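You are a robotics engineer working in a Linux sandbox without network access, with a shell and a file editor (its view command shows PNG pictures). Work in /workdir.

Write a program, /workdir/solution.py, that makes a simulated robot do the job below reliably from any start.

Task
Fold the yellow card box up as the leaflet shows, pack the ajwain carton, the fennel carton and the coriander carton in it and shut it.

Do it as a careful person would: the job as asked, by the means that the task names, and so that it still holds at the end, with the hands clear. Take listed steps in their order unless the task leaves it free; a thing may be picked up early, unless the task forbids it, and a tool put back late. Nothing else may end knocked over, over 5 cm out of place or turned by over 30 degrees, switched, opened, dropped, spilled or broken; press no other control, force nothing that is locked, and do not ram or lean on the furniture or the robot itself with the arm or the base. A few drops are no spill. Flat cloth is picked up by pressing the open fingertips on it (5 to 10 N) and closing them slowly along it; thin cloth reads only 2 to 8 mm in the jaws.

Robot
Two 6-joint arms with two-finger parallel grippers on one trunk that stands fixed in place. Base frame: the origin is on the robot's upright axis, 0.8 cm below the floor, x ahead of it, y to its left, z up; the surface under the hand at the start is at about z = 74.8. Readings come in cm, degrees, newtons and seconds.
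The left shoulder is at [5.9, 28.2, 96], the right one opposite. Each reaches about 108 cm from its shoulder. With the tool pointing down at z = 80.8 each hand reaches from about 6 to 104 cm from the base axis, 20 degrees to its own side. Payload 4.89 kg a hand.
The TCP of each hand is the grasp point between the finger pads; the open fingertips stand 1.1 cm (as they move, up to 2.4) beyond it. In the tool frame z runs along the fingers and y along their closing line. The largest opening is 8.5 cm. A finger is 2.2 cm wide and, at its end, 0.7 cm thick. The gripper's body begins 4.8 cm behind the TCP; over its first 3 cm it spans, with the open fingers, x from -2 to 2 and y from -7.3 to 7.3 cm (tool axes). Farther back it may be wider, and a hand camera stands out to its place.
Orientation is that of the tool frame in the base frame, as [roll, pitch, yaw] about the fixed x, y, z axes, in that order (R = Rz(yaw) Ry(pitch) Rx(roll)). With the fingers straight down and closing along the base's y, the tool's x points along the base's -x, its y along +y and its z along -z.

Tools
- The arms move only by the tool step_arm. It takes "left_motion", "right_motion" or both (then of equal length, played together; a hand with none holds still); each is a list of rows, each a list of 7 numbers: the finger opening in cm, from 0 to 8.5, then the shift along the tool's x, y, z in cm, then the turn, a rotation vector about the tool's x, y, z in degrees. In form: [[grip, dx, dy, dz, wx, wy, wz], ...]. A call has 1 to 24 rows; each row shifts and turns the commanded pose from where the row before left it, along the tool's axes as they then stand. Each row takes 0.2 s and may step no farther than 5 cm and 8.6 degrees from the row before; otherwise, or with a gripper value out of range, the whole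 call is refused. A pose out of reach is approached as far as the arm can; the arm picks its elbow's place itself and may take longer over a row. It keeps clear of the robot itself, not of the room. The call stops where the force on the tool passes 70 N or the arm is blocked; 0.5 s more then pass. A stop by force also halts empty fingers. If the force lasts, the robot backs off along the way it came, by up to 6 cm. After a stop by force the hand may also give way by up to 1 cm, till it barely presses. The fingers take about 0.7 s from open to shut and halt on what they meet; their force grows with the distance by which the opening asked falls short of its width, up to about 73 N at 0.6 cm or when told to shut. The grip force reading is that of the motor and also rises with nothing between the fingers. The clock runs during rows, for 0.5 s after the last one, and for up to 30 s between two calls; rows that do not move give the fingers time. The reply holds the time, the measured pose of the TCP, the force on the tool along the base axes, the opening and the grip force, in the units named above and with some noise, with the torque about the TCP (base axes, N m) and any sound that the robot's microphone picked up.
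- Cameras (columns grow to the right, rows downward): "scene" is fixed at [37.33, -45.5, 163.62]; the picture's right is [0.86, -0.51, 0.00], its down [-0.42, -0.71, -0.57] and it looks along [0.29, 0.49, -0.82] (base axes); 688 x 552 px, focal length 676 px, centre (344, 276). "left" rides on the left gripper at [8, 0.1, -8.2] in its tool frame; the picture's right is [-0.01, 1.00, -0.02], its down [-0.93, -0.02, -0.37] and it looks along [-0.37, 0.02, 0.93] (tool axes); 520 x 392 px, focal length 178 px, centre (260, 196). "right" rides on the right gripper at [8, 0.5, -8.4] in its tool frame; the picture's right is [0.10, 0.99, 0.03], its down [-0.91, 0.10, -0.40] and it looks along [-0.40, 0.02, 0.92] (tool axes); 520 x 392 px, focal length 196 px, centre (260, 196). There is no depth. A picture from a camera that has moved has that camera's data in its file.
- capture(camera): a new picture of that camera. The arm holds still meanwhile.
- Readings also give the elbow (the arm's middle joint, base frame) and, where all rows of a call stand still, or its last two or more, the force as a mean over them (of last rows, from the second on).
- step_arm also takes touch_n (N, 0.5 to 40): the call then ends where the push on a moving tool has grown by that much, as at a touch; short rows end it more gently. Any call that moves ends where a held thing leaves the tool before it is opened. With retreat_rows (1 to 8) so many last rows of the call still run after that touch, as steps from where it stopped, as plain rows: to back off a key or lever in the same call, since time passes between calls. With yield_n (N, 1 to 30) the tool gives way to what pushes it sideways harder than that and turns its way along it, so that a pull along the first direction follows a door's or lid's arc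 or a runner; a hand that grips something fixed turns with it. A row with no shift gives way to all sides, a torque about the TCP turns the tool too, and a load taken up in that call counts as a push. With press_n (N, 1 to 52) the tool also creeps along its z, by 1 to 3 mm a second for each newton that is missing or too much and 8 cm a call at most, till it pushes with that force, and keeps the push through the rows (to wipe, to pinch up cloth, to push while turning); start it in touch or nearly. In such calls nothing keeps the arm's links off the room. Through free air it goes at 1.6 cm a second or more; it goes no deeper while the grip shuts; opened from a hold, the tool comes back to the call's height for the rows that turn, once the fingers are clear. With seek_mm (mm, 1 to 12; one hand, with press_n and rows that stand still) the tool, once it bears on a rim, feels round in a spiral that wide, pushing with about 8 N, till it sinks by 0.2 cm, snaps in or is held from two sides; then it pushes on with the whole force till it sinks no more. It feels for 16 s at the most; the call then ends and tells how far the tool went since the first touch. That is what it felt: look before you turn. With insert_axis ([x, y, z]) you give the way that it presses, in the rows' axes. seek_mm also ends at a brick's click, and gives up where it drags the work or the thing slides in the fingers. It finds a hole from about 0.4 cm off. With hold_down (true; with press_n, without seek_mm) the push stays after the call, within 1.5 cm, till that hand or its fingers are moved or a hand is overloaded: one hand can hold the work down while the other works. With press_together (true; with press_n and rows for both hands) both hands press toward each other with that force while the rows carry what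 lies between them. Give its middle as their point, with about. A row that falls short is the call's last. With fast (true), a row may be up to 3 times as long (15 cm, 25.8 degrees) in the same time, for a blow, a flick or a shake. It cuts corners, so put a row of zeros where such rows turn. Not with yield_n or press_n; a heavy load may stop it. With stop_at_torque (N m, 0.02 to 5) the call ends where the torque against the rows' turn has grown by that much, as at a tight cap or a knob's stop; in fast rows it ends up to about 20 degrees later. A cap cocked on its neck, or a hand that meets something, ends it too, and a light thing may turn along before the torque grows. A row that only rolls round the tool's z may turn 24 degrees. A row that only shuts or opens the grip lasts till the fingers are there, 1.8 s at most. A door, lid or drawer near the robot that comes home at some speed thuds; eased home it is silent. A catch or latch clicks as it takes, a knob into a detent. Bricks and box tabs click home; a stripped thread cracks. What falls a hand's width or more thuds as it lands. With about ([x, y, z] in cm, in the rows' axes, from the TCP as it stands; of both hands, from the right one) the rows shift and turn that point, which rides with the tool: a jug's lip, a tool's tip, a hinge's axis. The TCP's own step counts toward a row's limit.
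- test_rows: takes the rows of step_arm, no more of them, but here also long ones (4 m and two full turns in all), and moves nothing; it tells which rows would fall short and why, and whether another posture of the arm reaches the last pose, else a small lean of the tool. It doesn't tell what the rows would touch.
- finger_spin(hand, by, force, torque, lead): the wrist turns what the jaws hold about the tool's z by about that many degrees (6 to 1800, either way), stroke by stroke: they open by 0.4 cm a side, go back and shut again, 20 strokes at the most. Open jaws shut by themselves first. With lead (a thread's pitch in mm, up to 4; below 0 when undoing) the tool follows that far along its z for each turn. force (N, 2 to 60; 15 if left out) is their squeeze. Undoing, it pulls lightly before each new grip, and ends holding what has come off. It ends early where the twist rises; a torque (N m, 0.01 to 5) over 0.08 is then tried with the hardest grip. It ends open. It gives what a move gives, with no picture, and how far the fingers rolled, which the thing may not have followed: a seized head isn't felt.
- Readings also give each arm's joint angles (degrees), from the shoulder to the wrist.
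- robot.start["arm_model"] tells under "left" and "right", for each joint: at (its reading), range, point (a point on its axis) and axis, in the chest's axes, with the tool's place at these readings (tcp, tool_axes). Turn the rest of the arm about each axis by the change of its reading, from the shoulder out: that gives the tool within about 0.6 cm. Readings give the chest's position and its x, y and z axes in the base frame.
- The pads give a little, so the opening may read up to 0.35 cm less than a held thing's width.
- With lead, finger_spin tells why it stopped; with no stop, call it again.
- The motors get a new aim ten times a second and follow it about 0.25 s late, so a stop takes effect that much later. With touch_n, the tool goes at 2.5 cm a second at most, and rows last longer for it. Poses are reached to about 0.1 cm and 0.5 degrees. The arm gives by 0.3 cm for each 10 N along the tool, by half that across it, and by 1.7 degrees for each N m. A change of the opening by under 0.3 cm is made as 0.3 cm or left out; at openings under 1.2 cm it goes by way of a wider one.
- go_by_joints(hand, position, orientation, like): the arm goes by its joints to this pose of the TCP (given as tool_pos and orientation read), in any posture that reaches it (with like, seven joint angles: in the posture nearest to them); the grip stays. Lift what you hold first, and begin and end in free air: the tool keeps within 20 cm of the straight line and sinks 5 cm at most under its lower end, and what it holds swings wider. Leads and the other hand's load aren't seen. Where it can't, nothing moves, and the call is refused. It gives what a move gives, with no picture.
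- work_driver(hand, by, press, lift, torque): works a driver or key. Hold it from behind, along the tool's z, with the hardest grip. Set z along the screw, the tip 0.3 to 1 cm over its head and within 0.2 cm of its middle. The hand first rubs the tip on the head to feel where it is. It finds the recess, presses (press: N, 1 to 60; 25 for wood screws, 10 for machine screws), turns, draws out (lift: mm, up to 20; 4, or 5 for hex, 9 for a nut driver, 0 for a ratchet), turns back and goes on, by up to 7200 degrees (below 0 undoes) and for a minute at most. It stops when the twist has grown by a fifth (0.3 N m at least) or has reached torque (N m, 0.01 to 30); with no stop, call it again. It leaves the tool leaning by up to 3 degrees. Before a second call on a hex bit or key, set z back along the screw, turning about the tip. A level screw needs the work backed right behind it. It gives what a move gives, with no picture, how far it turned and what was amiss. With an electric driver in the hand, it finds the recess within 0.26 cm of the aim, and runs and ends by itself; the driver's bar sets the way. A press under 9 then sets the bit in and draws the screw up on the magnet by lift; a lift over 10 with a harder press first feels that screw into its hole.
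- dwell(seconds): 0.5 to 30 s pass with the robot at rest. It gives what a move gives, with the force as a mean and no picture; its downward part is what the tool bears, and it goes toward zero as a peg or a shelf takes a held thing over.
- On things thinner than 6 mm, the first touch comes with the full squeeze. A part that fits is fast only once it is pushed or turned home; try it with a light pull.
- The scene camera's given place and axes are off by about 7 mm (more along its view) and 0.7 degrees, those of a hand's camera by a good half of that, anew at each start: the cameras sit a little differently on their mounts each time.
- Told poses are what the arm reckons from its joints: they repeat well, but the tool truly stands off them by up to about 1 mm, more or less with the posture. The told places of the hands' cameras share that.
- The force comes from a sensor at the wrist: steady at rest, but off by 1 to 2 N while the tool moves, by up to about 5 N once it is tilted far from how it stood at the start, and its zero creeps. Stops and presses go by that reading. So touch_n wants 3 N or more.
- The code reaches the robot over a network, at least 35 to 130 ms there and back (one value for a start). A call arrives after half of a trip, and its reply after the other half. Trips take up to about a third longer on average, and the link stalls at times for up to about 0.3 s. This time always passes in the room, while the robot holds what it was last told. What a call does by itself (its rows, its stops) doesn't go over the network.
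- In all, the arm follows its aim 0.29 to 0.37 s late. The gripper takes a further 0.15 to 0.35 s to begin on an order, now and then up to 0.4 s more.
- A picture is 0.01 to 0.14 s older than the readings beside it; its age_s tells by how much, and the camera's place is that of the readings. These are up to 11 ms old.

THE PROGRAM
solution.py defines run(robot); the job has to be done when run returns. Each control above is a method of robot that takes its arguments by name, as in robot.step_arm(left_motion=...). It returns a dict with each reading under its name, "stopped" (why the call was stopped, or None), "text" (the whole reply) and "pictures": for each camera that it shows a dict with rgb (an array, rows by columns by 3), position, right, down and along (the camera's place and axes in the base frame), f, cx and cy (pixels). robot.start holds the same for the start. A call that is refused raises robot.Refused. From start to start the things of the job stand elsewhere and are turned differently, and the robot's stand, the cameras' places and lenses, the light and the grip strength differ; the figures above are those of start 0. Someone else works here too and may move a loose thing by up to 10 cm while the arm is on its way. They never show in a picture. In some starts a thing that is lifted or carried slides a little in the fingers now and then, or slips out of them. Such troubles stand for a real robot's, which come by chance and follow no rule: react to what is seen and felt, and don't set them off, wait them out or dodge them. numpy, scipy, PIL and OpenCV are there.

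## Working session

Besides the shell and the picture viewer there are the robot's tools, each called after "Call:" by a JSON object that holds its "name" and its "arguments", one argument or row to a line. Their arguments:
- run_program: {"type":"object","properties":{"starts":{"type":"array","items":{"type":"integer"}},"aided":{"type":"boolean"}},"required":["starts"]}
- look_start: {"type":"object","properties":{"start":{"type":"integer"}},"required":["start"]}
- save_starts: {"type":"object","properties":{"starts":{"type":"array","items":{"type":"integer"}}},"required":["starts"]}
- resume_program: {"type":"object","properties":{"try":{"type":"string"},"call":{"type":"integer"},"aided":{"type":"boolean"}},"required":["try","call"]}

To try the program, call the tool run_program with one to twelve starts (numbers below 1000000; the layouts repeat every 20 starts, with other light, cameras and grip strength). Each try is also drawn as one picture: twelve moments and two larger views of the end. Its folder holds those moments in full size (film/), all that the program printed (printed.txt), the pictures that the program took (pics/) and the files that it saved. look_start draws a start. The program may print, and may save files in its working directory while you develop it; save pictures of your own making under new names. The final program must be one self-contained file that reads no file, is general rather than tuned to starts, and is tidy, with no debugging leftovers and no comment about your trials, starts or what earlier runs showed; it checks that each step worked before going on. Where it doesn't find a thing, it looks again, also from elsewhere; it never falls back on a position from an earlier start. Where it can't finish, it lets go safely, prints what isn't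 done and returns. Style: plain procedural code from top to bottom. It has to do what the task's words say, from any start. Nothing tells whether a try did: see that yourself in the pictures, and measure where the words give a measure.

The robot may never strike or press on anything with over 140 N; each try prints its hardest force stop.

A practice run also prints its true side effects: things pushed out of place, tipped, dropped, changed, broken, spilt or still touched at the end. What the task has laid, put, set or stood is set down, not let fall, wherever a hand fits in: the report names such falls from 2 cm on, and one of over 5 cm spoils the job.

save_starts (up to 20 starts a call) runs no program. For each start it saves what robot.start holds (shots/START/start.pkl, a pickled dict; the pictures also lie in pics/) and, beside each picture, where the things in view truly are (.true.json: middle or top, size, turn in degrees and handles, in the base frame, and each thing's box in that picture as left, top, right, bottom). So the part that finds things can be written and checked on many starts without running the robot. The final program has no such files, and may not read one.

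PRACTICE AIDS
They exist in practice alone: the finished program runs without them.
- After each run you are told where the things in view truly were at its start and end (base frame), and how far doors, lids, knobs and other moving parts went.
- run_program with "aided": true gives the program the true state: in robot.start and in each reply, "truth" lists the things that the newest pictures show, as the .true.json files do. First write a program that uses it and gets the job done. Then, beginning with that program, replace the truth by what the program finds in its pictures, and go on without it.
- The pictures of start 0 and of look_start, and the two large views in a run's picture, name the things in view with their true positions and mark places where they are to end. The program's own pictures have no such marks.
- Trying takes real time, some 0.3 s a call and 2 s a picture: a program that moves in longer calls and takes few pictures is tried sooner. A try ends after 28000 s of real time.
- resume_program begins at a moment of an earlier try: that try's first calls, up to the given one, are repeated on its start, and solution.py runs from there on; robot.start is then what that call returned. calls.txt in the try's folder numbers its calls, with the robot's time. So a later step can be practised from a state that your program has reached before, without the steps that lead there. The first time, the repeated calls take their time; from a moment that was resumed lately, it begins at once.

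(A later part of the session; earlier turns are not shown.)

```bash
cd /workdir; wc -l dev/*.py; cat mk; cat sm; cat lk
```

```text
    68 dev/base0.py
    16 dev/data.py
    66 dev/dbg.py
    30 dev/e1.py
    55 dev/e10.py
    50 dev/e11.py
    31 dev/e12.py
    34 dev/e13.py
    21 dev/e14.py
    17 dev/e15.py
    27 dev/e16.py
    26 dev/e17.py
    30 dev/e18.py
    20 dev/e19.py
    27 dev/e2.py
    25 dev/e20.py
    31 dev/e21.py
    25 dev/e22.py
    33 dev/e23.py
    21 dev/e24.py
    24 dev/e25.py
    29 dev/e26.py
    19 dev/e27.py
    24 dev/e28.py
    18 dev/e29.py
    19 dev/e3.py
    18 dev/e4.py
    17 dev/e5.py
    17 dev/e6.py
    25 dev/e7.py
    30 dev/e8.py
    41 dev/e9.py
    49 dev/f.py
    42 dev/g.py
    52 dev/kin.py
   202 dev/m.py
     7 dev/needs.py
   319 dev/p.py
    19 dev/q.py
    20 dev/r1.py
   597 dev/s.py
     6 dev/t1.py
    29 dev/t2.py
    20 dev/t3.py
    22 dev/t4.py
    25 dev/t5.py
    19 dev/t6.py
    28 dev/t7.py
     9 dev/t8.py
     5 dev/t9.py
   348 dev/v.py
    29 dev/vt.py
  2781 total
#!/usr/bin/env python3
# mk [LAST stage] [run folder, stage to resume at]
import sys,base64,re,py_compile
a=sys.argv[1:]; s=''.join(open(f'/workdir/dev/{f}.py').read() for f in 'm v p s dbg'.split())
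s+=f"LAST={a[0] if a else 99}\n"
if len(a)>1:
    s+=f"RESUME={base64.b64encode(open(f'/workdir/runs/{a[1]}/state{a[2]}.pkl','rb').read())!r}\n"
    L=open(f'/workdir/runs/{a[1]}/log.txt').read(); t=float((re.search(rf'== {a[2]} .* t=(.*)',L) or re.search(r'== done t=(.*)',L)).group(1))
    print([l.strip() for l in open(f'/workdir/runs/{a[1]}/calls.txt') if abs(float(l.split()[1])-t)<.06])
else: s+="RESUME=None\n"
open('/workdir/solution.py','w').write(s); py_compile.compile('/workdir/solution.py',doraise=True)
#!/bin/bash
# sm RUN : one-line summary per start
for d in $(ls -d /workdir/runs/$(printf %03d $1)_* | sort -V); do echo "${d##*_}: $(grep -E 'FAIL|CHEAT|SHORT|AGAIN|== done|STOP' $d/log.txt | grep -v 'held thing left' | grep -v ^SHORT | sed 's/approached as far as the arm can//' | cut -c1-260 | tr '\n' ';')"; done
#!/usr/bin/env python3
# lk RUN start:look start:look ...
exec(open('/workdir/dev/vt.py').read()); ims=[]
for a in sys.argv[2:]:
    s,n=a.split(':'); d=load(f'{int(sys.argv[1]):03d}_start{s}',n)
    for sh in d['shots']: im=draw(sh,[d['after']],1); cv2.putText(im,a,(5,25),0,.7,(0,0,255),2); ims.append(im)
sheet(ims,min(len(ims),3 if len(ims) in(5,6,9) else 4))
```

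```bash
cd /workdir; cat dev/s.py
```

```text
def blank_needs():
    poses = [("left", tip_pose((14.6, 0, 0), (-90, 3.2, 0), 7.5, 1)), ("left", tip_pose((14.6, 0, 8), (-90, 3.2, 0), 7.5, 1)),
             ("left", tip_pose((14.8, 5.5, 0.7), (-90, 12, 0), 4, 1)), ("left", tip_pose((15.3, 5.5, 3.8), (-90, 12, 0), 4, 1)),
             ("right", tip_pose((10.3, -12.3, 8), (90, 8, 0), 4.5)), ("right", tip_pose((6.9, -5.2, 2.3), (-52, 8, 0), 1))]
    return poses, [-14.7, -20.5j, -9 + 28j, 13 + 28j, 14 - 13j]


def over(x, y, z, spin):
    return tip_pose((x, y, z), (spin, 0, 0), 8.5)


def resting_angles(crease):
    """The angles at which a crease, and those that bend along with it, may have come to rest."""
    if crease == "front wall":
        return [dict(zip(CREASES, (wall, top, inner))) for wall in (1, 12, 24, 35, 47) for top, inner in ((2, 1), (16, 1), (56, 1), (56, 40))]
    if crease == "lid":
        return [{"back wall": 35 + lid / 3, "lid": lid} for lid in range(1, 60, 8)] + [{"back wall": 88, "lid": lid} for lid in range(20, 96, 12)]
    return [{crease: angle} for angle in range(1, 136, 10)]


def look(paths, crease=None, expected={}):
    """Takes the hands along their paths and sees where the box is and whether the given crease stands as expected, or how else."""
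    go(paths)
    shots = pictures(*paths)
    before, guess = S["box"], {**S["box"], **expected}
    others = resting_angles(crease) if crease else [{}]
    bent = [name for name in CREASES if guess[name] not in (0, 90)]
    moving = {name: 5 if name in expected else 3 for name in bent if name in (*expected, "back wall", "lid")}
    moving.update(dict.fromkeys(others[0], 5))
    loose = {**dict.fromkeys(bent, 2), **moving}
    if crease:
        spreads = {"x": 1, "y": 1, "yaw": 3, **loose}
        likely = best_fit(shots, [guess], spreads)
        other = best_fit(shots, [{**before, **angles} for angles in others], spreads)
        log("  scan", crease, *[f"{[round(s[k]) for k in others[0]]}:{evidence(shots, s):.0f}" for s in (likely, other)])  # DEV
        differs = abs(sum(other[name] - likely[name] for name in others[0])) > 12
        if differs and evidence(shots, other) > evidence(shots, likely) + 8:
            guess, likely = before, other
        guess = {**guess, **{key: likely[key] for key in ("x", "y", "yaw", *moving)}}
    set_box(guess)
    if not locate_box(shots, loose):
        set_box(before)
        raise RuntimeError("the box does not look as it should")
    S["box"].update({name: guess[name] for name in CREASES if name not in moving})
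    scan(shots, moving)  # DEV


def take_hold(hand, x, y, lean, newtons):
    """Presses the box's floor onto the table with the fingertips, unless the hand does so already."""
    side = HANDS[hand]
    if np.linalg.norm(tip_now(hand) - (x, y, 0.8)) < 1.5 and force(hand)[2] > 10:
        return
    for low in HANDS:
        if tip_now(low)[2] < 2:
            lift(low, 3 if low == hand else 9)
    at = lambda z: tip_pose((x, y, z), (-90 * side, 0, lean * side), 3)
    go({hand: [at(min(9, tip_now(hand)[2])), at(2.5), at(1.2)]})
    hold_down(hand, newtons)


def study_blank():
    """Looks at the blank closely from three sides, which tells both its place and how the cameras sit."""
    shots = []
    for spin in (70, 0, -90):
        go({"left": [over(0, 22, 16, spin)], "right": [over(0, -12, 14, -spin)]})
        shots += pictures(*HANDS)
    before = S["box"]
    if not locate_box(shots[-2:]) or abs(place(S["box"]) - place(before)) > 1 or not locate_box(shots, MOUNT):
        raise RuntimeError("the blank is not where it was")


def lay_out():
    place_blank()
    study_blank()


def outer_finger(hinge, out, spin, lean, grip):
    """Which finger is the outer one at a panel, and the poses that put its tip so far out from the crease and so high."""
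    finger = np.sign(aim(spin)[:, 1] @ out)
    return finger, lambda r, z, more=0: tip_pose(hinge + out * r + UP * z, (spin, *((lean + more) * out[:2])), grip, finger)


def lift_edge(hand, hinge, out, length, spin, scoop, bites):
    """Raises a flat panel with a pad pressed against its edge. On the way the pad leans back by scoop; bites tells
    how far in it presses at each angle."""
    finger, at = outer_finger(hinge, out, spin, 3.2, 7.5)
    go({hand: [at(length + 0.7, z) for z in (8, 2, 0.5)]})
    go({hand: [at(length + 0.7, -0.8)]}, 0.2, touch_n=3)
    z = tip_now(hand, finger)[2] - hinge[2]
    rep("table", hand, finger)  # DEV
    go({hand: [at(length, z - 0.05), at(length - bites[0], z - 0.08)]}, 0.3)
    rep("edge", hand, finger)  # DEV
    length = (tip_now(hand, finger) - hinge) @ out
    go({hand: [at((length - bite) * cosd(a), z + (length - bite) * sind(a), min(1.5 * a, scoop)) for a, bite in bites.items()]})
    rep("lifted", hand, finger)  # DEV


def raise_side(name, sign):
    out = vec(sign, 0, 0)
    take_hold("right", -1.3 * sign, -1.5, 32, 48)
    look({"left": [over(sign * 6, 11, 14, -90)]})
    lift_edge("left", vec(sign * 9.15, 0, 0.15), out, 4.8, -90, 10, dict.fromkeys((0, 4, 10, 18, 27, 36, 45, 54, 62), 0.75))
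    away = [shifted("left", out * 0.8 + UP), shifted("left", out * 2.3 + UP), shifted("left", out * 2 + UP * 5)]
    look({"left": away + [over(sign * 6, 11, 13, -90), over(sign * -5, 10, 12, -90)]}, name, {name: 25})


def bend_side(name, sign):
    """Gets a finger under a raised side and bends it well past upright, so that it springs back to about there."""
    height = 4.8
    take_hold("right", -1.3 * sign, -1.5, 32, 48)
    finger, at = outer_finger(vec(sign * 9.3, 5.5, 0.15), vec(sign, 0, 0), -90, 12, 4)
    under = [at(height + r, z) for r, z in ((0, 8), (1.2, 4.6), (1.2, 2.8), (0.9, 1.8), (0.7, 0.5), (0.2, 0.5))]
    by_edge = [at(height * cosd(a) - 0.3, height * sind(a) - 1.4) for a in range(28, 85, 10)]
    by_face = [at(3.7 * cosd(a) + 0.15 * sind(a), 3.7 * sind(a) - 0.15 * cosd(a)) for a in (88, 98, 108, 118, 128, 136, 143)]
    go({"left": under + by_edge + by_face})
    wait(3)
    rep("over", "left", finger)  # DEV
    back = [at(3.9 * cosd(a), 3.9 * sind(a) + 0.15) for a in (122, 102, 82)]
    look({"left": back + [at(1.8, height), at(1.8, 8), over(sign * 4, 9, 14, -90)]}, name, {name: 77})


def fold_sides():
    for name, sign in (("near side", -1), ("far side", 1)):
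        insist(name, 11, raise_side, sign)
        insist(name, 68, bend_side, sign)


def insist(name, least, fold, *how):
    """Folds a crease, again if need be, till it is seen to stand at least that far."""
    for _ in range(4):
        if S["box"][name] < least:
            S["crease"] = name
            fold(name, *how)
    if S["box"][name] < least:
        raise RuntimeError(f"the {name} does not stay folded")


def hold_for(worker):
    """Has the other hand hold the box down, from the far end, while this one works at its own end."""
    holder, end = ("right", 1) if worker == "left" else ("left", -1)
    if tip_now(holder)[2] > 2:
        if tip_now(worker)[2] < 2:
            lift(worker)
        look({worker: [over(3, 13 * end, 12, -90 * end)], holder: [tip_pose((0, -8 * end, 12), (90 * end, 0, -32 * end), 5)]})
        take_hold(holder, 0, -2 * end, 32, 44)
        look({worker: [over(3, 13 * end, 12, -90 * end)]})


def fold_ear(name, sign, end):
    """Takes an ear between the fingers and twists it about its crease."""
    hand, lean = "left" if end > 0 else "right", sign * 8

    def at(a, height, grip):
        p = vec(sign * 9.15, end * 8.32, 0.15) + rot(vec(0, lean, 0)) @ vec(-sign * 4 * sind(a), end * 4 * cosd(a), height)
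        return tip_pose(p, (sign * end * (a - 90), lean, 0), grip)

    hold_for(hand)
    start = S["box"][name]
    go({hand: [at(start, 8, 4.5), at(start, 5, 4.5), at(start, 2.2, 4.5), at(start, 2.2, 0.6)]})
    go({hand: [at(a, 2.2, 0.6) for a in np.linspace(start, 140, 19)[1:]]})
    rep("twisted", hand)  # DEV
    back = [at(a, 2.2, 0.6) for a in np.linspace(132, 80, 8)] + [at(80, 2.2, 3), at(80, 8, 3)]
    look({hand: back + [over(sign * 3 + 3, end * 13, 13, 0)]}, name, {name: 70})


def fold_ears():
    for end, word in ((1, "back"), (-1, "front")):
        insist(f"far {word} ear", 55, fold_ear, 1, end)
        insist(f"near {word} ear", 55, fold_ear, -1, end)


def slope(angle):
    """The direction at that angle above the box's y axis."""
    return vec(0, cosd(angle), sind(angle))


def fold_front_wall(name):
    """Raises the front wall with the two panels beyond it, and starts their creases by tipping them over the ears."""
    hinge, out, length = vec(0, -8.65, 0.15), vec(0, -1, 0), 10.1
    hold_for("right")
    if S["box"][name] < 9:
        bites = {a: np.interp(a, [0, 10, 25], [0.6, 0.7, 0.85]) for a in (0, 3, 7, 12, 17, 22, 28, 34, 40, 46, 52)}
        lift_edge("right", hinge, out, length, 0, 26, bites)
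        _, at = outer_finger(hinge, out, 0, 16, 7.5)
        go({"right": [at(8, 9), at(11, 7)]})
        rep("off")  # DEV
    _, at = outer_finger(vec(0, 0, 0), out, 0, 12, 5.5)
    under = [at(20, 9), at(20, 3), at(19.6, 0.95), at(19, 0.95)]
    up = [at(8.35 + length * cosd(a), length * sind(a) - 1.05) for a in range(15, 95, 8)]
    tipped = lambda a: at(8.4 - 4.1 * sind(a) + 0.15 * cosd(a), 4.95 + 4.1 * cosd(a) + 0.15 * sind(a))
    go({"right": under + up + [tipped(a) for a in (20, 40, 60, 65)]})
    rep("tipped")  # DEV
    back = [tipped(a) for a in (45, 25, 0)] + [at(11, 8.7), at(14, 7.5), at(16.5, 7), at(17, 11)]
    go({"right": back})
    lift("left")
    look({"right": [over(0, -12, 17, 0)], "left": [over(0, 15, 16, -90)]}, name, {name: 47, "wall top": 16, "near side": 74, "far side": 74})


def corner_pose(first, second, down, corner=1):
    """The pose that puts one corner of each fingertip at the two points, the fingers running about along down."""
    grip = float(np.linalg.norm(second - first))
    y = (second - first) / grip
    x = np.cross(y, down) / np.linalg.norm(np.cross(y, down))
    axes = S["axes"] @ np.column_stack([x, y, np.cross(x, y)])
    return world((first + second) / 2) - axes @ vec(1.1 * corner, 0, tip_length(grip)), axes, min(grip, 8.5)


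def on_inner_wall(wall, top, inner, along=3.0):
    """A point on the outer face of the inner wall, with the three creases of the front at these angles."""
    turn = 180 - wall - top - inner
    return vec(-3.8, -8.65, 0.15) + 4.8 * slope(180 - wall) + 0.7 * slope(180 - wall - top) + along * slope(turn) + 0.15 * slope(turn + 90)


def roll_inner_wall():
    """With the sides held upright, rolls the inner wall over the ears and pinches it against the front wall."""

    def both(p, x, lean, z=4.0):
        return corner_pose(vec(x, p[1] + 1.9, z), p + (min(x + 10.8, 0), 0, 0), slope(lean - 90))

    def swung(a):
        dip, lean = np.interp(a, [45, 90], [-15, -25]), np.interp(a, [-12, 90], [-5, -3])
        arm = np.interp(a, [-12, 20, 45, 90], [5.8, 7.7, 7.7, 5.6]) * vec(-cosd(a) * cosd(dip), -sind(a) * cosd(dip), sind(dip))
        return corner_pose(level + arm, level, rot(UP * a) @ slope(lean - 90))

    def pinched(inner, along, dip):
        p = on_inner_wall(90, 96, inner, along)
        return corner_pose(p - (p[1] + 8.85) * slope(dip) / cosd(dip), p, -UP)

    first, level = on_inner_wall(*(S["box"][crease] for crease in CREASES[:3])), on_inner_wall(87, 87, 8)
    side = lambda x, z, grip: tip_pose((x, 2.5, z), (-90, 0, 32), grip)
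    go({"right": [both(first + (0, -2, 4), -11.7, 35, 8), both(first + (0, -1, 0), -11.7, 35)],
        "left": [side(10.2, 9, 5), side(10.2, 2.2, 5)]})
    go({"left": [side(9.15, 2.2, 3), side(9.15, 2.2, 0)]})
    check_grip("left", "side")
    hold_down("left", 10)
    rep("side held", "left")  # DEV
    for part in (((50, 20, 0, -11.7), (65, 22, 2, -11.7), (76, 24, 4, -11.7), (80, 25, 5, -10.8)), ((81, 25, 5, -10), (82, 26, 5, -9.25)),
                 [(*angles, -9.25) for angles in ((88, 30, 9), (89, 37, 13), (88, 50, 13), (87, 62, 13), (87, 74, 10), (87, 87, 8))]):
        points = [(on_inner_wall(*angles), x, np.interp(sum(angles), [65, 110, 182], [35, 20, -5])) for *angles, x in part]
        go({"right": [both(p, x, lean, min(4.0, p[2] - 1.5)) for p, x, lean in points]})
        rep(part[-1], "right", 1)  # DEV
    go({"right": [swung(a) for a in np.linspace(-12, 90, 15)]})
    rep("swung", "right", 1)  # DEV
    for stage in ((8, 3, 25), (16, 3, 25), (28, 3.1, 22), (38, 3.3, 17), (46, 3.5, 11), (52, 3.8, 5), (57, 4, 0)):
        go({"right": [pinched(*stage)]})
    rep("pinched", "right", 1)  # DEV
    pinch_walls(tip_now("right")[2] + 0.3)


def pinch_walls(height):
    """Pinches the inner wall against the front wall. The hand rocks so that its inner finger keeps rubbing upward,
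    which helps the tabs over the floor, and then the other way, which works them down into their slots."""

    def rocked(phase, gap, grip):
        return tip_pose((-2.7, -8.85 + gap / 2, height), (9 * cosd(phase), 10 * sind(phase) - 6, 0), grip)

    phase, grip = -90, S["pose"]["right"][2]
    go({"right": [rocked(-70, grip, grip)]})
    while phase % 180 == 0 or opening("right") > 1.1:
        if phase > 3000:
            raise RuntimeError("the inner wall sticks on the floor")
        phase, grip = phase + 90, max(opening("right") - 0.6, 0.5)
        go({"right": [rocked(a, max(grip + 0.3, 1), grip) for a in (phase - 45, phase)]})
    rep(f"shut {phase}", "right", 1)  # DEV
    for _ in range(5):
        if S["events"].count("click") < 2:
            go({"right": [rocked(phase - a, 1, grip) for a in (45, 90, 135, 180)]})
            phase -= 180
            rep(f"back {phase}", "right", 1)  # DEV
    go({"right": [rocked(phase, gap, gap) for gap in (1.3, 2)] + [rocked(phase, 2, 4), tip_pose((-2.7, -8, 9), (0, 0, 0), 4)]})
    rep("released")  # DEV


def pitched(p, pitch):
    """A point of the box, once that is tipped up about its front edge."""
    return vec(0, -8.8, 0) + rot(vec(pitch, 0, 0)) @ (vec(*p) - vec(0, -8.8, 0))


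def wall_pose(grip, height=1.8, pitch=0):
    return tip_pose(pitched((0, -8.3, height), pitch), (0, 0, -pitch), grip)


def press_tabs():
    """Presses on the wall's top, harder each time, till the inner wall's two tabs have clicked into the floor."""
    for x, depth in ((0, 3.9), (-4, 3.5), (2, 3.2), (-1, 2.9)):
        if x:
            go({"right": [tip_pose((-2.7, -8.85 + grip / 2, z), (0, 0, 0), grip + 1) for z, grip in ((9, 2), (1.8, 2), (1.8, 1))]})
            pinch_walls(1.8)
        go({"right": [tip_pose((x, -8, z), (0, 0, 0), 0) for z in (9, 6, 5, depth)]})
        rep("pressed")  # DEV
        go({"right": [tip_pose((x, -8, 9), (0, 0, 0), 0)]})
        if S["events"].count("click") > 1:
            return


def fold_front():
    """Folds the front wall over the ears and locks it."""
    insist("front wall", 25, fold_front_wall)
    if S["box"]["inner wall"] < 75:
        S["events"] = ""
        roll_inner_wall()
        S["box"].update(dict.fromkeys(CREASES[:3] + ["near side", "far side", "near front ear", "far front ear"], 90))
    press_tabs()
    if "click" not in S["events"]:
        raise RuntimeError("the tabs of the inner wall do not click home")
    S["crease"] = None
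    resync("left")
    go({"left": [shifted("left", (0, 0, 0), 4), shifted("left", (0, 2, 8), 4)]})


def on_lid(wall, lid, along, gap=0.0):
    """A point on the lid's middle line, or that far off its outer face, with the back wall and the lid at these angles."""
    return vec(0, 8.65, 0.15) + 4.8 * slope(wall) + along * slope(wall + lid) + gap * slope(wall + lid - 90)


def lid_pose(wall, pitch, grip, along=16.3):
    lid = S["box"]["lid"]
    return world(pitched(on_lid(wall, lid, along), pitch)), S["axes"] @ aim(0, 0, 90 - wall - lid - pitch), grip


def ears_pose(y, z, pitch, lean=0):
    return tip_pose(pitched((0, y, z), pitch), (90, 0, -pitch - lean), 8.5)


def twist_pose(name, wall, lid, angle, grip, off=0):
    """The pose that holds a wing or the flap at that angle to the lid, or stands off from there."""
    along = slope(wall + lid)
    if name == "flap":
        out = slope(wall + lid + angle)
        p, back, camera_side = on_lid(wall, lid, 16.33) + 2.7 * out, vec(sind(10), 0, 0) + out * cosd(10), vec(-1, 0, 0)
    else:
        sign = 1 if name == "far wing" else -1
        out = vec(sign, 0, 0) * cosd(angle) + slope(wall + lid + 90) * sind(angle)
        p, back, camera_side = on_lid(wall, lid, 14) + (sign * 8.7, 0, 0) + 3.7 * out, along * cosd(28) + out * sind(28), -sign * out
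    y = np.cross(camera_side, back) / np.linalg.norm(np.cross(camera_side, back))
    return world(p + (off + 1.2) * back), S["axes"] @ np.column_stack([np.cross(back, y), y, -back]), grip


def tray_needs():
    twists = (("far wing", 0, 3.5), ("far wing", 25, 7), ("near wing", 0, 3.5), ("near wing", 153, 0), ("flap", 54, 8), ("flap", 108, 0))
    poses = [("left", twist_pose(name, 38, 0, angle, 6, off)) for name, angle, off in twists]
    poses += [("left", lid_pose(0, 22, 7, 24)), ("right", ears_pose(12, 8, 22)), ("right", over(3.5, 1, 13, 90))]
    return poses, [-11 - 9j, -11 + 12j, 13 + 28j]


def check_grip(hand, what, thickness=CARD):
    if not thickness * 0.7 - 0.1 < opening(hand) < thickness + 0.4:
        raise RuntimeError(f"the {what} is not between the fingers")


def move_tray():
    """Takes the tray by its front wall and slides it to where the lid can be reached from all sides."""
    look({"right": [over(3, -10, 15, 0)], "left": [over(3, 24, 23, -20)]})
    centre, turn = best_place(tray_needs(), -1)
    log("  tray room", np.round(room_here(tray_needs()), 1), np.round(room(tray_needs(), centre, turn), 1), centre, round(np.angle(turn, deg=True)))  # DEV
    go({"right": [wall_pose(4, 8), wall_pose(4), wall_pose(0.5)]})
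    rep("wall")  # DEV
    check_grip("right", "front wall", 1)
    set_box({**S["box"], "x": centre.real, "y": centre.imag, "yaw": np.angle(turn, deg=True)})
    go({"right": [wall_pose(0.5, 1.9), wall_pose(0.5)], "left": [lid_view()]}, 1.5)
    look({"left": [lid_view()]})


def fold_back_wall(name):
    """Tips the tray so that the left hand can take the lid, sweeps the back ears in, and raises the back wall by the lid."""
    move_tray()
    start = S["box"][name]
    go({"left": [tip_pose((0, 32, 22), (-20, 0, 40), 7), lid_pose(start, 22, 7, 24)]})
    go({"right": [wall_pose(0.5, pitch=pitch) for pitch in (5, 11, 17, 22)]})
    rep("pitched")  # DEV
    go({"left": [lid_pose(start, 22, 7), lid_pose(start, 22, 0)]})
    rep("lid", "left")  # DEV
    check_grip("left", "lid")
    go({"right": [wall_pose(4, pitch=22), wall_pose(4, 8, 22), ears_pose(12, 8, 22), ears_pose(12, 1 + 4.5 * sind(start), 22)]})
    go({"right": [ears_pose(7.6, 1, 22, 8)]})
    rep("swept")  # DEV
    go({"right": [ears_pose(7.6, 0.7, pitch, 8) for pitch in (17, 11, 5, 0)],
        "left": [lid_pose(start + 22 - pitch, pitch, 0) for pitch in (17, 11, 5, 0)]})
    hold_down("right", 15)
    go({"left": [lid_pose(wall, 0, 0) for wall in np.linspace(start + 28, 62, 6)]})
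    wait(2)
    rep("62", "left")  # DEV
    go({"left": [lid_pose(wall, 0, 0) for wall in (54, 46, 38, 30)]})
    lift("right", 7)
    take_hold("right", 0, 0, 25, 30)
    rep("hold")  # DEV
    go({"left": [lid_pose(wall, 0, 0) for wall in (38, 46, 54, 62, 70, 78, 85, 91)]})
    wait(5)
    rep("91", "left")  # DEV
    back = [lid_pose(wall, 0, 0) for wall in (83, 75, 67, 59, 52)] + [lid_pose(52, 0, 7), lid_pose(52, 0, 7, 24)]
    look({"left": back + [lid_view()]}, name, {name: 38, "lid": 1, "near back ear": 85, "far back ear": 85})


def lid_view():
    return tip_pose((0, 22, 23), (-90, 0, 10), 8.5)


def fold_back():
    insist("back wall", 25, fold_back_wall)


def twist_panel(name, most, settled):
    """Takes a wing or the flap between the fingers, twists it as far as the hand can and lets the crease settle there."""
    at = lambda *how: twist_pose(name, S["box"]["back wall"], S["box"]["lid"], *how)
    take_hold("right", 0, 0, 25, 30)
    start, clear = S["box"][name], 6 if name == "flap" else 3.5
    go({"left": [at(start + 25, 6, clear + 3.5), at(start, 6, clear), at(start, 6), at(start, 0)]})
    rep("gripped", "left")  # DEV
    check_grip("left", name)
    if name == "flap":
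        lift("right")
        go({"right": [tip_pose((0, -16, 14), (90, 0, -35), 5)]})
    go({"left": [at(a, 0) for a in np.linspace(start, most, 21)[1:]]})
    wait(0.5 if name == "flap" else 7)
    rep("twisted", "left")  # DEV
    back = [at(a, 0) for a in np.linspace(most - 6, settled, 9)] + [at(settled, 3.5), at(settled, 3.5, 8)]
    look({"left": back + [lid_view()]}, name, {"flap": -17, name: settled})


def fold_lid():
    if room_here(tray_needs()) < 0:
        lift("right")
        move_tray()
        go({"right": [wall_pose(4), wall_pose(4, 9)]})
    insist("near wing", 80, twist_panel, 153, 89)
    insist("far wing", 80, twist_panel, 153, 89)
    insist("flap", 35, twist_panel, 108, 54)
    S["crease"] = None


def part_cartons(width):
    """Opens the fingers between two cartons in the box, while the other hand steadies the box by a wing."""
    between = lambda z, grip: tip_pose((0, 0.9, z), (90, 0, 0), grip)
    wing = lambda z, grip: tip_pose(on_lid(S["box"]["back wall"], S["box"]["lid"], 10, -2.4) + (-8.7, 0, z), (-90, 0, 10), grip)
    go({"left": [wing(8, 4), wing(0, 4), wing(0, 0)], "right": [between(12, 0), between(3.5, 0)]})
    rep("wing", "left")  # DEV
    if not go({"right": [between(1.3, 0)]}, 0.5, touch_n=4):
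        go({"right": [between(1.3, grip) for grip in (width / 2, width - 0.6, width + 0.55)]})
    go({"right": [shifted("right", (0, 0, 0), 3), between(10, 3)], "left": [wing(0, 3), wing(8, 3), lid_view()]})


def packed(name):
    spots = (carton_outline(S["cartons"][name]) - place(S["box"])) / turned(S["box"]["yaw"])
    return abs(spots.real).max() < 9.3 and abs(spots.imag).max() < 8.3


def pack():
    """Sets the first two cartons side by side, parts them and sets the third between them."""
    for name, sign in zip(CARTONS, (1, -1, 0)):
        if packed(name):
            continue
        width = S["cartons"][name]["width"]
        if not sign:
            part_cartons(S["felt"].get(width > 3, width))
        move_carton(name, complex(*world((sign * (width / 2 + 1.25), 0.9, 0))[:2]), S["box"]["yaw"] + 90, True)
        look({"left": [lid_view()], "right": [over(0, -2, 13, 90)]})
        if not packed(name):
            raise RuntimeError(f"the {name} carton is not in the box")


def shut_pose(wall, lid, along, gap=0.0):
    """Both fingertips on the lid's outer face, or that far off it."""
    lean = np.interp(wall + lid, [30, 60, 90, 130, 180], [66, 65, 50, 30, 20])
    p = on_lid(wall, lid, along, gap + 0.15)
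    return corner_pose(p + (1.1, 0, 0), p + (7.7, 0, 0), slope(-90 - lean), -1)


def braced_pose(lid):
    """One fingertip on the lid, the other against the back wall."""
    p = on_lid(90, lid, 6, 0.15) + (1.1, 0, 0)
    return corner_pose(p, vec(1.1, 8.8, p[2] - np.sqrt(6.6 ** 2 - (8.8 - p[1]) ** 2)), -UP, -1)


def swing_lid():
    """Holds the box by its near side and swings the lid over till its wings are inside."""

    def swung(angle, along):
        bent = max(np.interp(angle, [63, 74, 85, 98, 180], [0, 2, 5, 8, 90]), lid * 1.15)
        return shut_pose(angle - bent, bent, along)

    wall, lid = S["box"]["back wall"], S["box"]["lid"]
    side = lambda grip, off=0: tip_pose(vec(-9.15, -3.8, 3.8) + off * slope(125), (90, 0, -50), grip)
    go({"right": [side(3, 7), side(3), side(0)],
        "left": [tip_pose((0, 32, 27), (-45, 0, 20), 4), tip_pose((0, 34, 18), (-90, 0, 55), 4),
                 shut_pose(wall, lid, 21, 2.5), shut_pose(wall, lid, np.interp(wall + lid, [45, 70], [14, 8]), 2)]})
    grab("right"); rep("hold", "right")  # DEV
    check_grip("right", "side")
    go({"left": [swung(a, np.interp(a, [45, 74], [14, 8])) for a in np.linspace(wall + lid + 5, 120, 10)]})
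    grab("scene"); rep("swing", "left", -1); rep("A")  # DEV
    if go({"left": [swung(a, 8 - (a - 120) / 12) for a in range(126, 145, 6)]}, touch_n=14):
        raise RuntimeError("a wing does not go in")
    rep("58", "left", -1); rep("B")  # DEV
    p = on_lid(90, 54, 6, 0.15) + (1.1, 0, 0)
    around = [corner_pose(p, p + 7.2 * (vec(cosd(a), 0, 0) + sind(a) * slope(-35)), slope(-117), -1) for a in range(15, 91, 15)]
    go({"left": around + [corner_pose(p, p + 7.2 * slope(-41), -UP, -1), braced_pose(54)]})
    rep("braced", "left", 1)  # DEV
    go({"right": [side(2), side(2, 3), tip_pose((-9.15, -14, 7.5), (90, 0, -50), 2)]})
    rep("free", "left", -1)  # DEV


def tuck_flap():
    """Pushes the flap back over the front wall while the lid comes down, and presses the lid home."""

    def on_flap(lid, flap, down=2.6):
        return tip_pose(on_lid(90, lid, 16.33) + down * slope(90 + lid + flap) - (0, 0.05, 0.54), (0, 0, -50), 0)

    clear = S["box"]["flap"] - 35
    go({"right": [tip_pose((0, -17, 11), (0, 0, -50), 0), on_flap(67, clear, 5)], "left": [braced_pose(lid) for lid in (58, 62, 67)]})
    grab("right"); rep("67", "left", -1)  # DEV
    go({"right": [on_flap(67, flap) for flap in np.linspace(clear, 106, 9)]})
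    rep("pushed", "left", -1)  # DEV
    for lid, down in ((72, 2.6), (76, 2.2), (80, 1.5)):
        go({"right": [on_flap(lid, 106, down)], "left": [braced_pose(lid)]})
        rep(lid, "left", -1)  # DEV
    go({"right": [shifted("right", (0, -7, 4))]})
    go({"left": [braced_pose(lid) for lid in (83, 86, 88, 90)]}, touch_n=20)
    rep("90", "left", -1)  # DEV


def shut_lid():
    """Swings the lid down, tucks the flap in behind the front wall and sees whether it stays there."""
    S["crease"] = "lid"
    look({"right": [over(0, -10, 15, 0)], "left": [lid_view()]})
    if S["box"]["lid"] < 72:
        swing_lid()
        tuck_flap()
        wait(6)
        go({"left": [shifted("left", by) for by in ((0, 0.2, 0.5), (0, 1, 2), (0, 3, 8))] + [lid_view()]})
    else:
        go({"right": [over(0, -5, 11, 90)]})
        go({"right": [over(0, -5, 4.8, 90)]}, touch_n=20)
        lift("right")
    wait(5)
    look({"left": [lid_view()], "right": [over(0, -14, 14, 90)]}, "lid", {"back wall": 88, "lid": 92, "flap": 87})
    if S["box"]["back wall"] + S["box"]["lid"] < 175:
        S["box"]["flap"] = 50
        raise RuntimeError("the lid does not stay shut")


def let_go():
    """Sets down a carton that is still held, opens the hands and draws them back, the higher one first."""
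    for hand in sorted(HANDS, key=lambda h: -tip_now(h)[2]):
        try:
            resync(hand)
            if S["carrier"] == hand:
                S["carrier"] = None
                move({hand: [shifted(hand, UP * (0.9 - tip_now(hand)[2]))]}, 0.5, touch_n=4)
            if tip_now(hand)[2] < 22:
                p, axes, grip = shifted(hand, (0, 0, 0), min(opening(hand) + 1.5, 8.5))
                back = p - axes[:, 2] * (8 + 12 * np.hypot(*axes[:2, 2]))
                move({hand: [(p, axes, grip), (back, axes, grip), (back + 6 * UP, axes, grip)]})
            move({hand: [lookout(hand)]})
        except (RuntimeError, S["robot"].Refused) as trouble:
            print(f"The {hand} hand can't draw back: {trouble}.")


def review(angle):
    """Finds the box anew, with the cameras turned by that angle, and sees how the crease in work has come to stand."""
    if S["crease"] != "lid":
        seek_box()
    if S["crease"]:
        look({"right": [over(0, -12, 17, angle)], "left": [tip_pose((0, 22, 23), (angle - 90, 0, 10), 8.5)]}, S["crease"])
        if S["box"]["front wall"] < 9 and room_here(blank_needs()) < 0:
            place_blank()


def attempt(words, job):
    """Does a part of the job; after a mishap it lets go, looks again and takes it up from there. Returns whether it got done."""
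    for tries in range(4):
        try:
            if tries:
                review(35 * (tries - 1))
            job()
            return True
        except (RuntimeError, ValueError, S["robot"].Refused) as trouble:
            failed(trouble)  # DEV
            print(f"While trying to {words}: {trouble}.")
            let_go()
    return False


def run(robot):
    begin(robot)
    jobs = {"find the things": survey, "bring the blank within reach": lay_out, "fold the sides": fold_sides,
            "fold the ears": fold_ears, "fold the front wall": fold_front, "fold the back wall": fold_back,
            "fold the wings and the flap": fold_lid, "pack the cartons": pack, "shut the lid": shut_lid}
    for k, words in enumerate(jobs):
        if skip(k + 1, words): continue  # DEV
        if not attempt(words, jobs[words]):
            print("Not done:", ", ".join(list(jobs)[k:]) + ".")
            log("FAIL")  # DEV
            return
    if finish(): return  # DEV
    let_go()
    print("The box is folded, packed and shut.")
```

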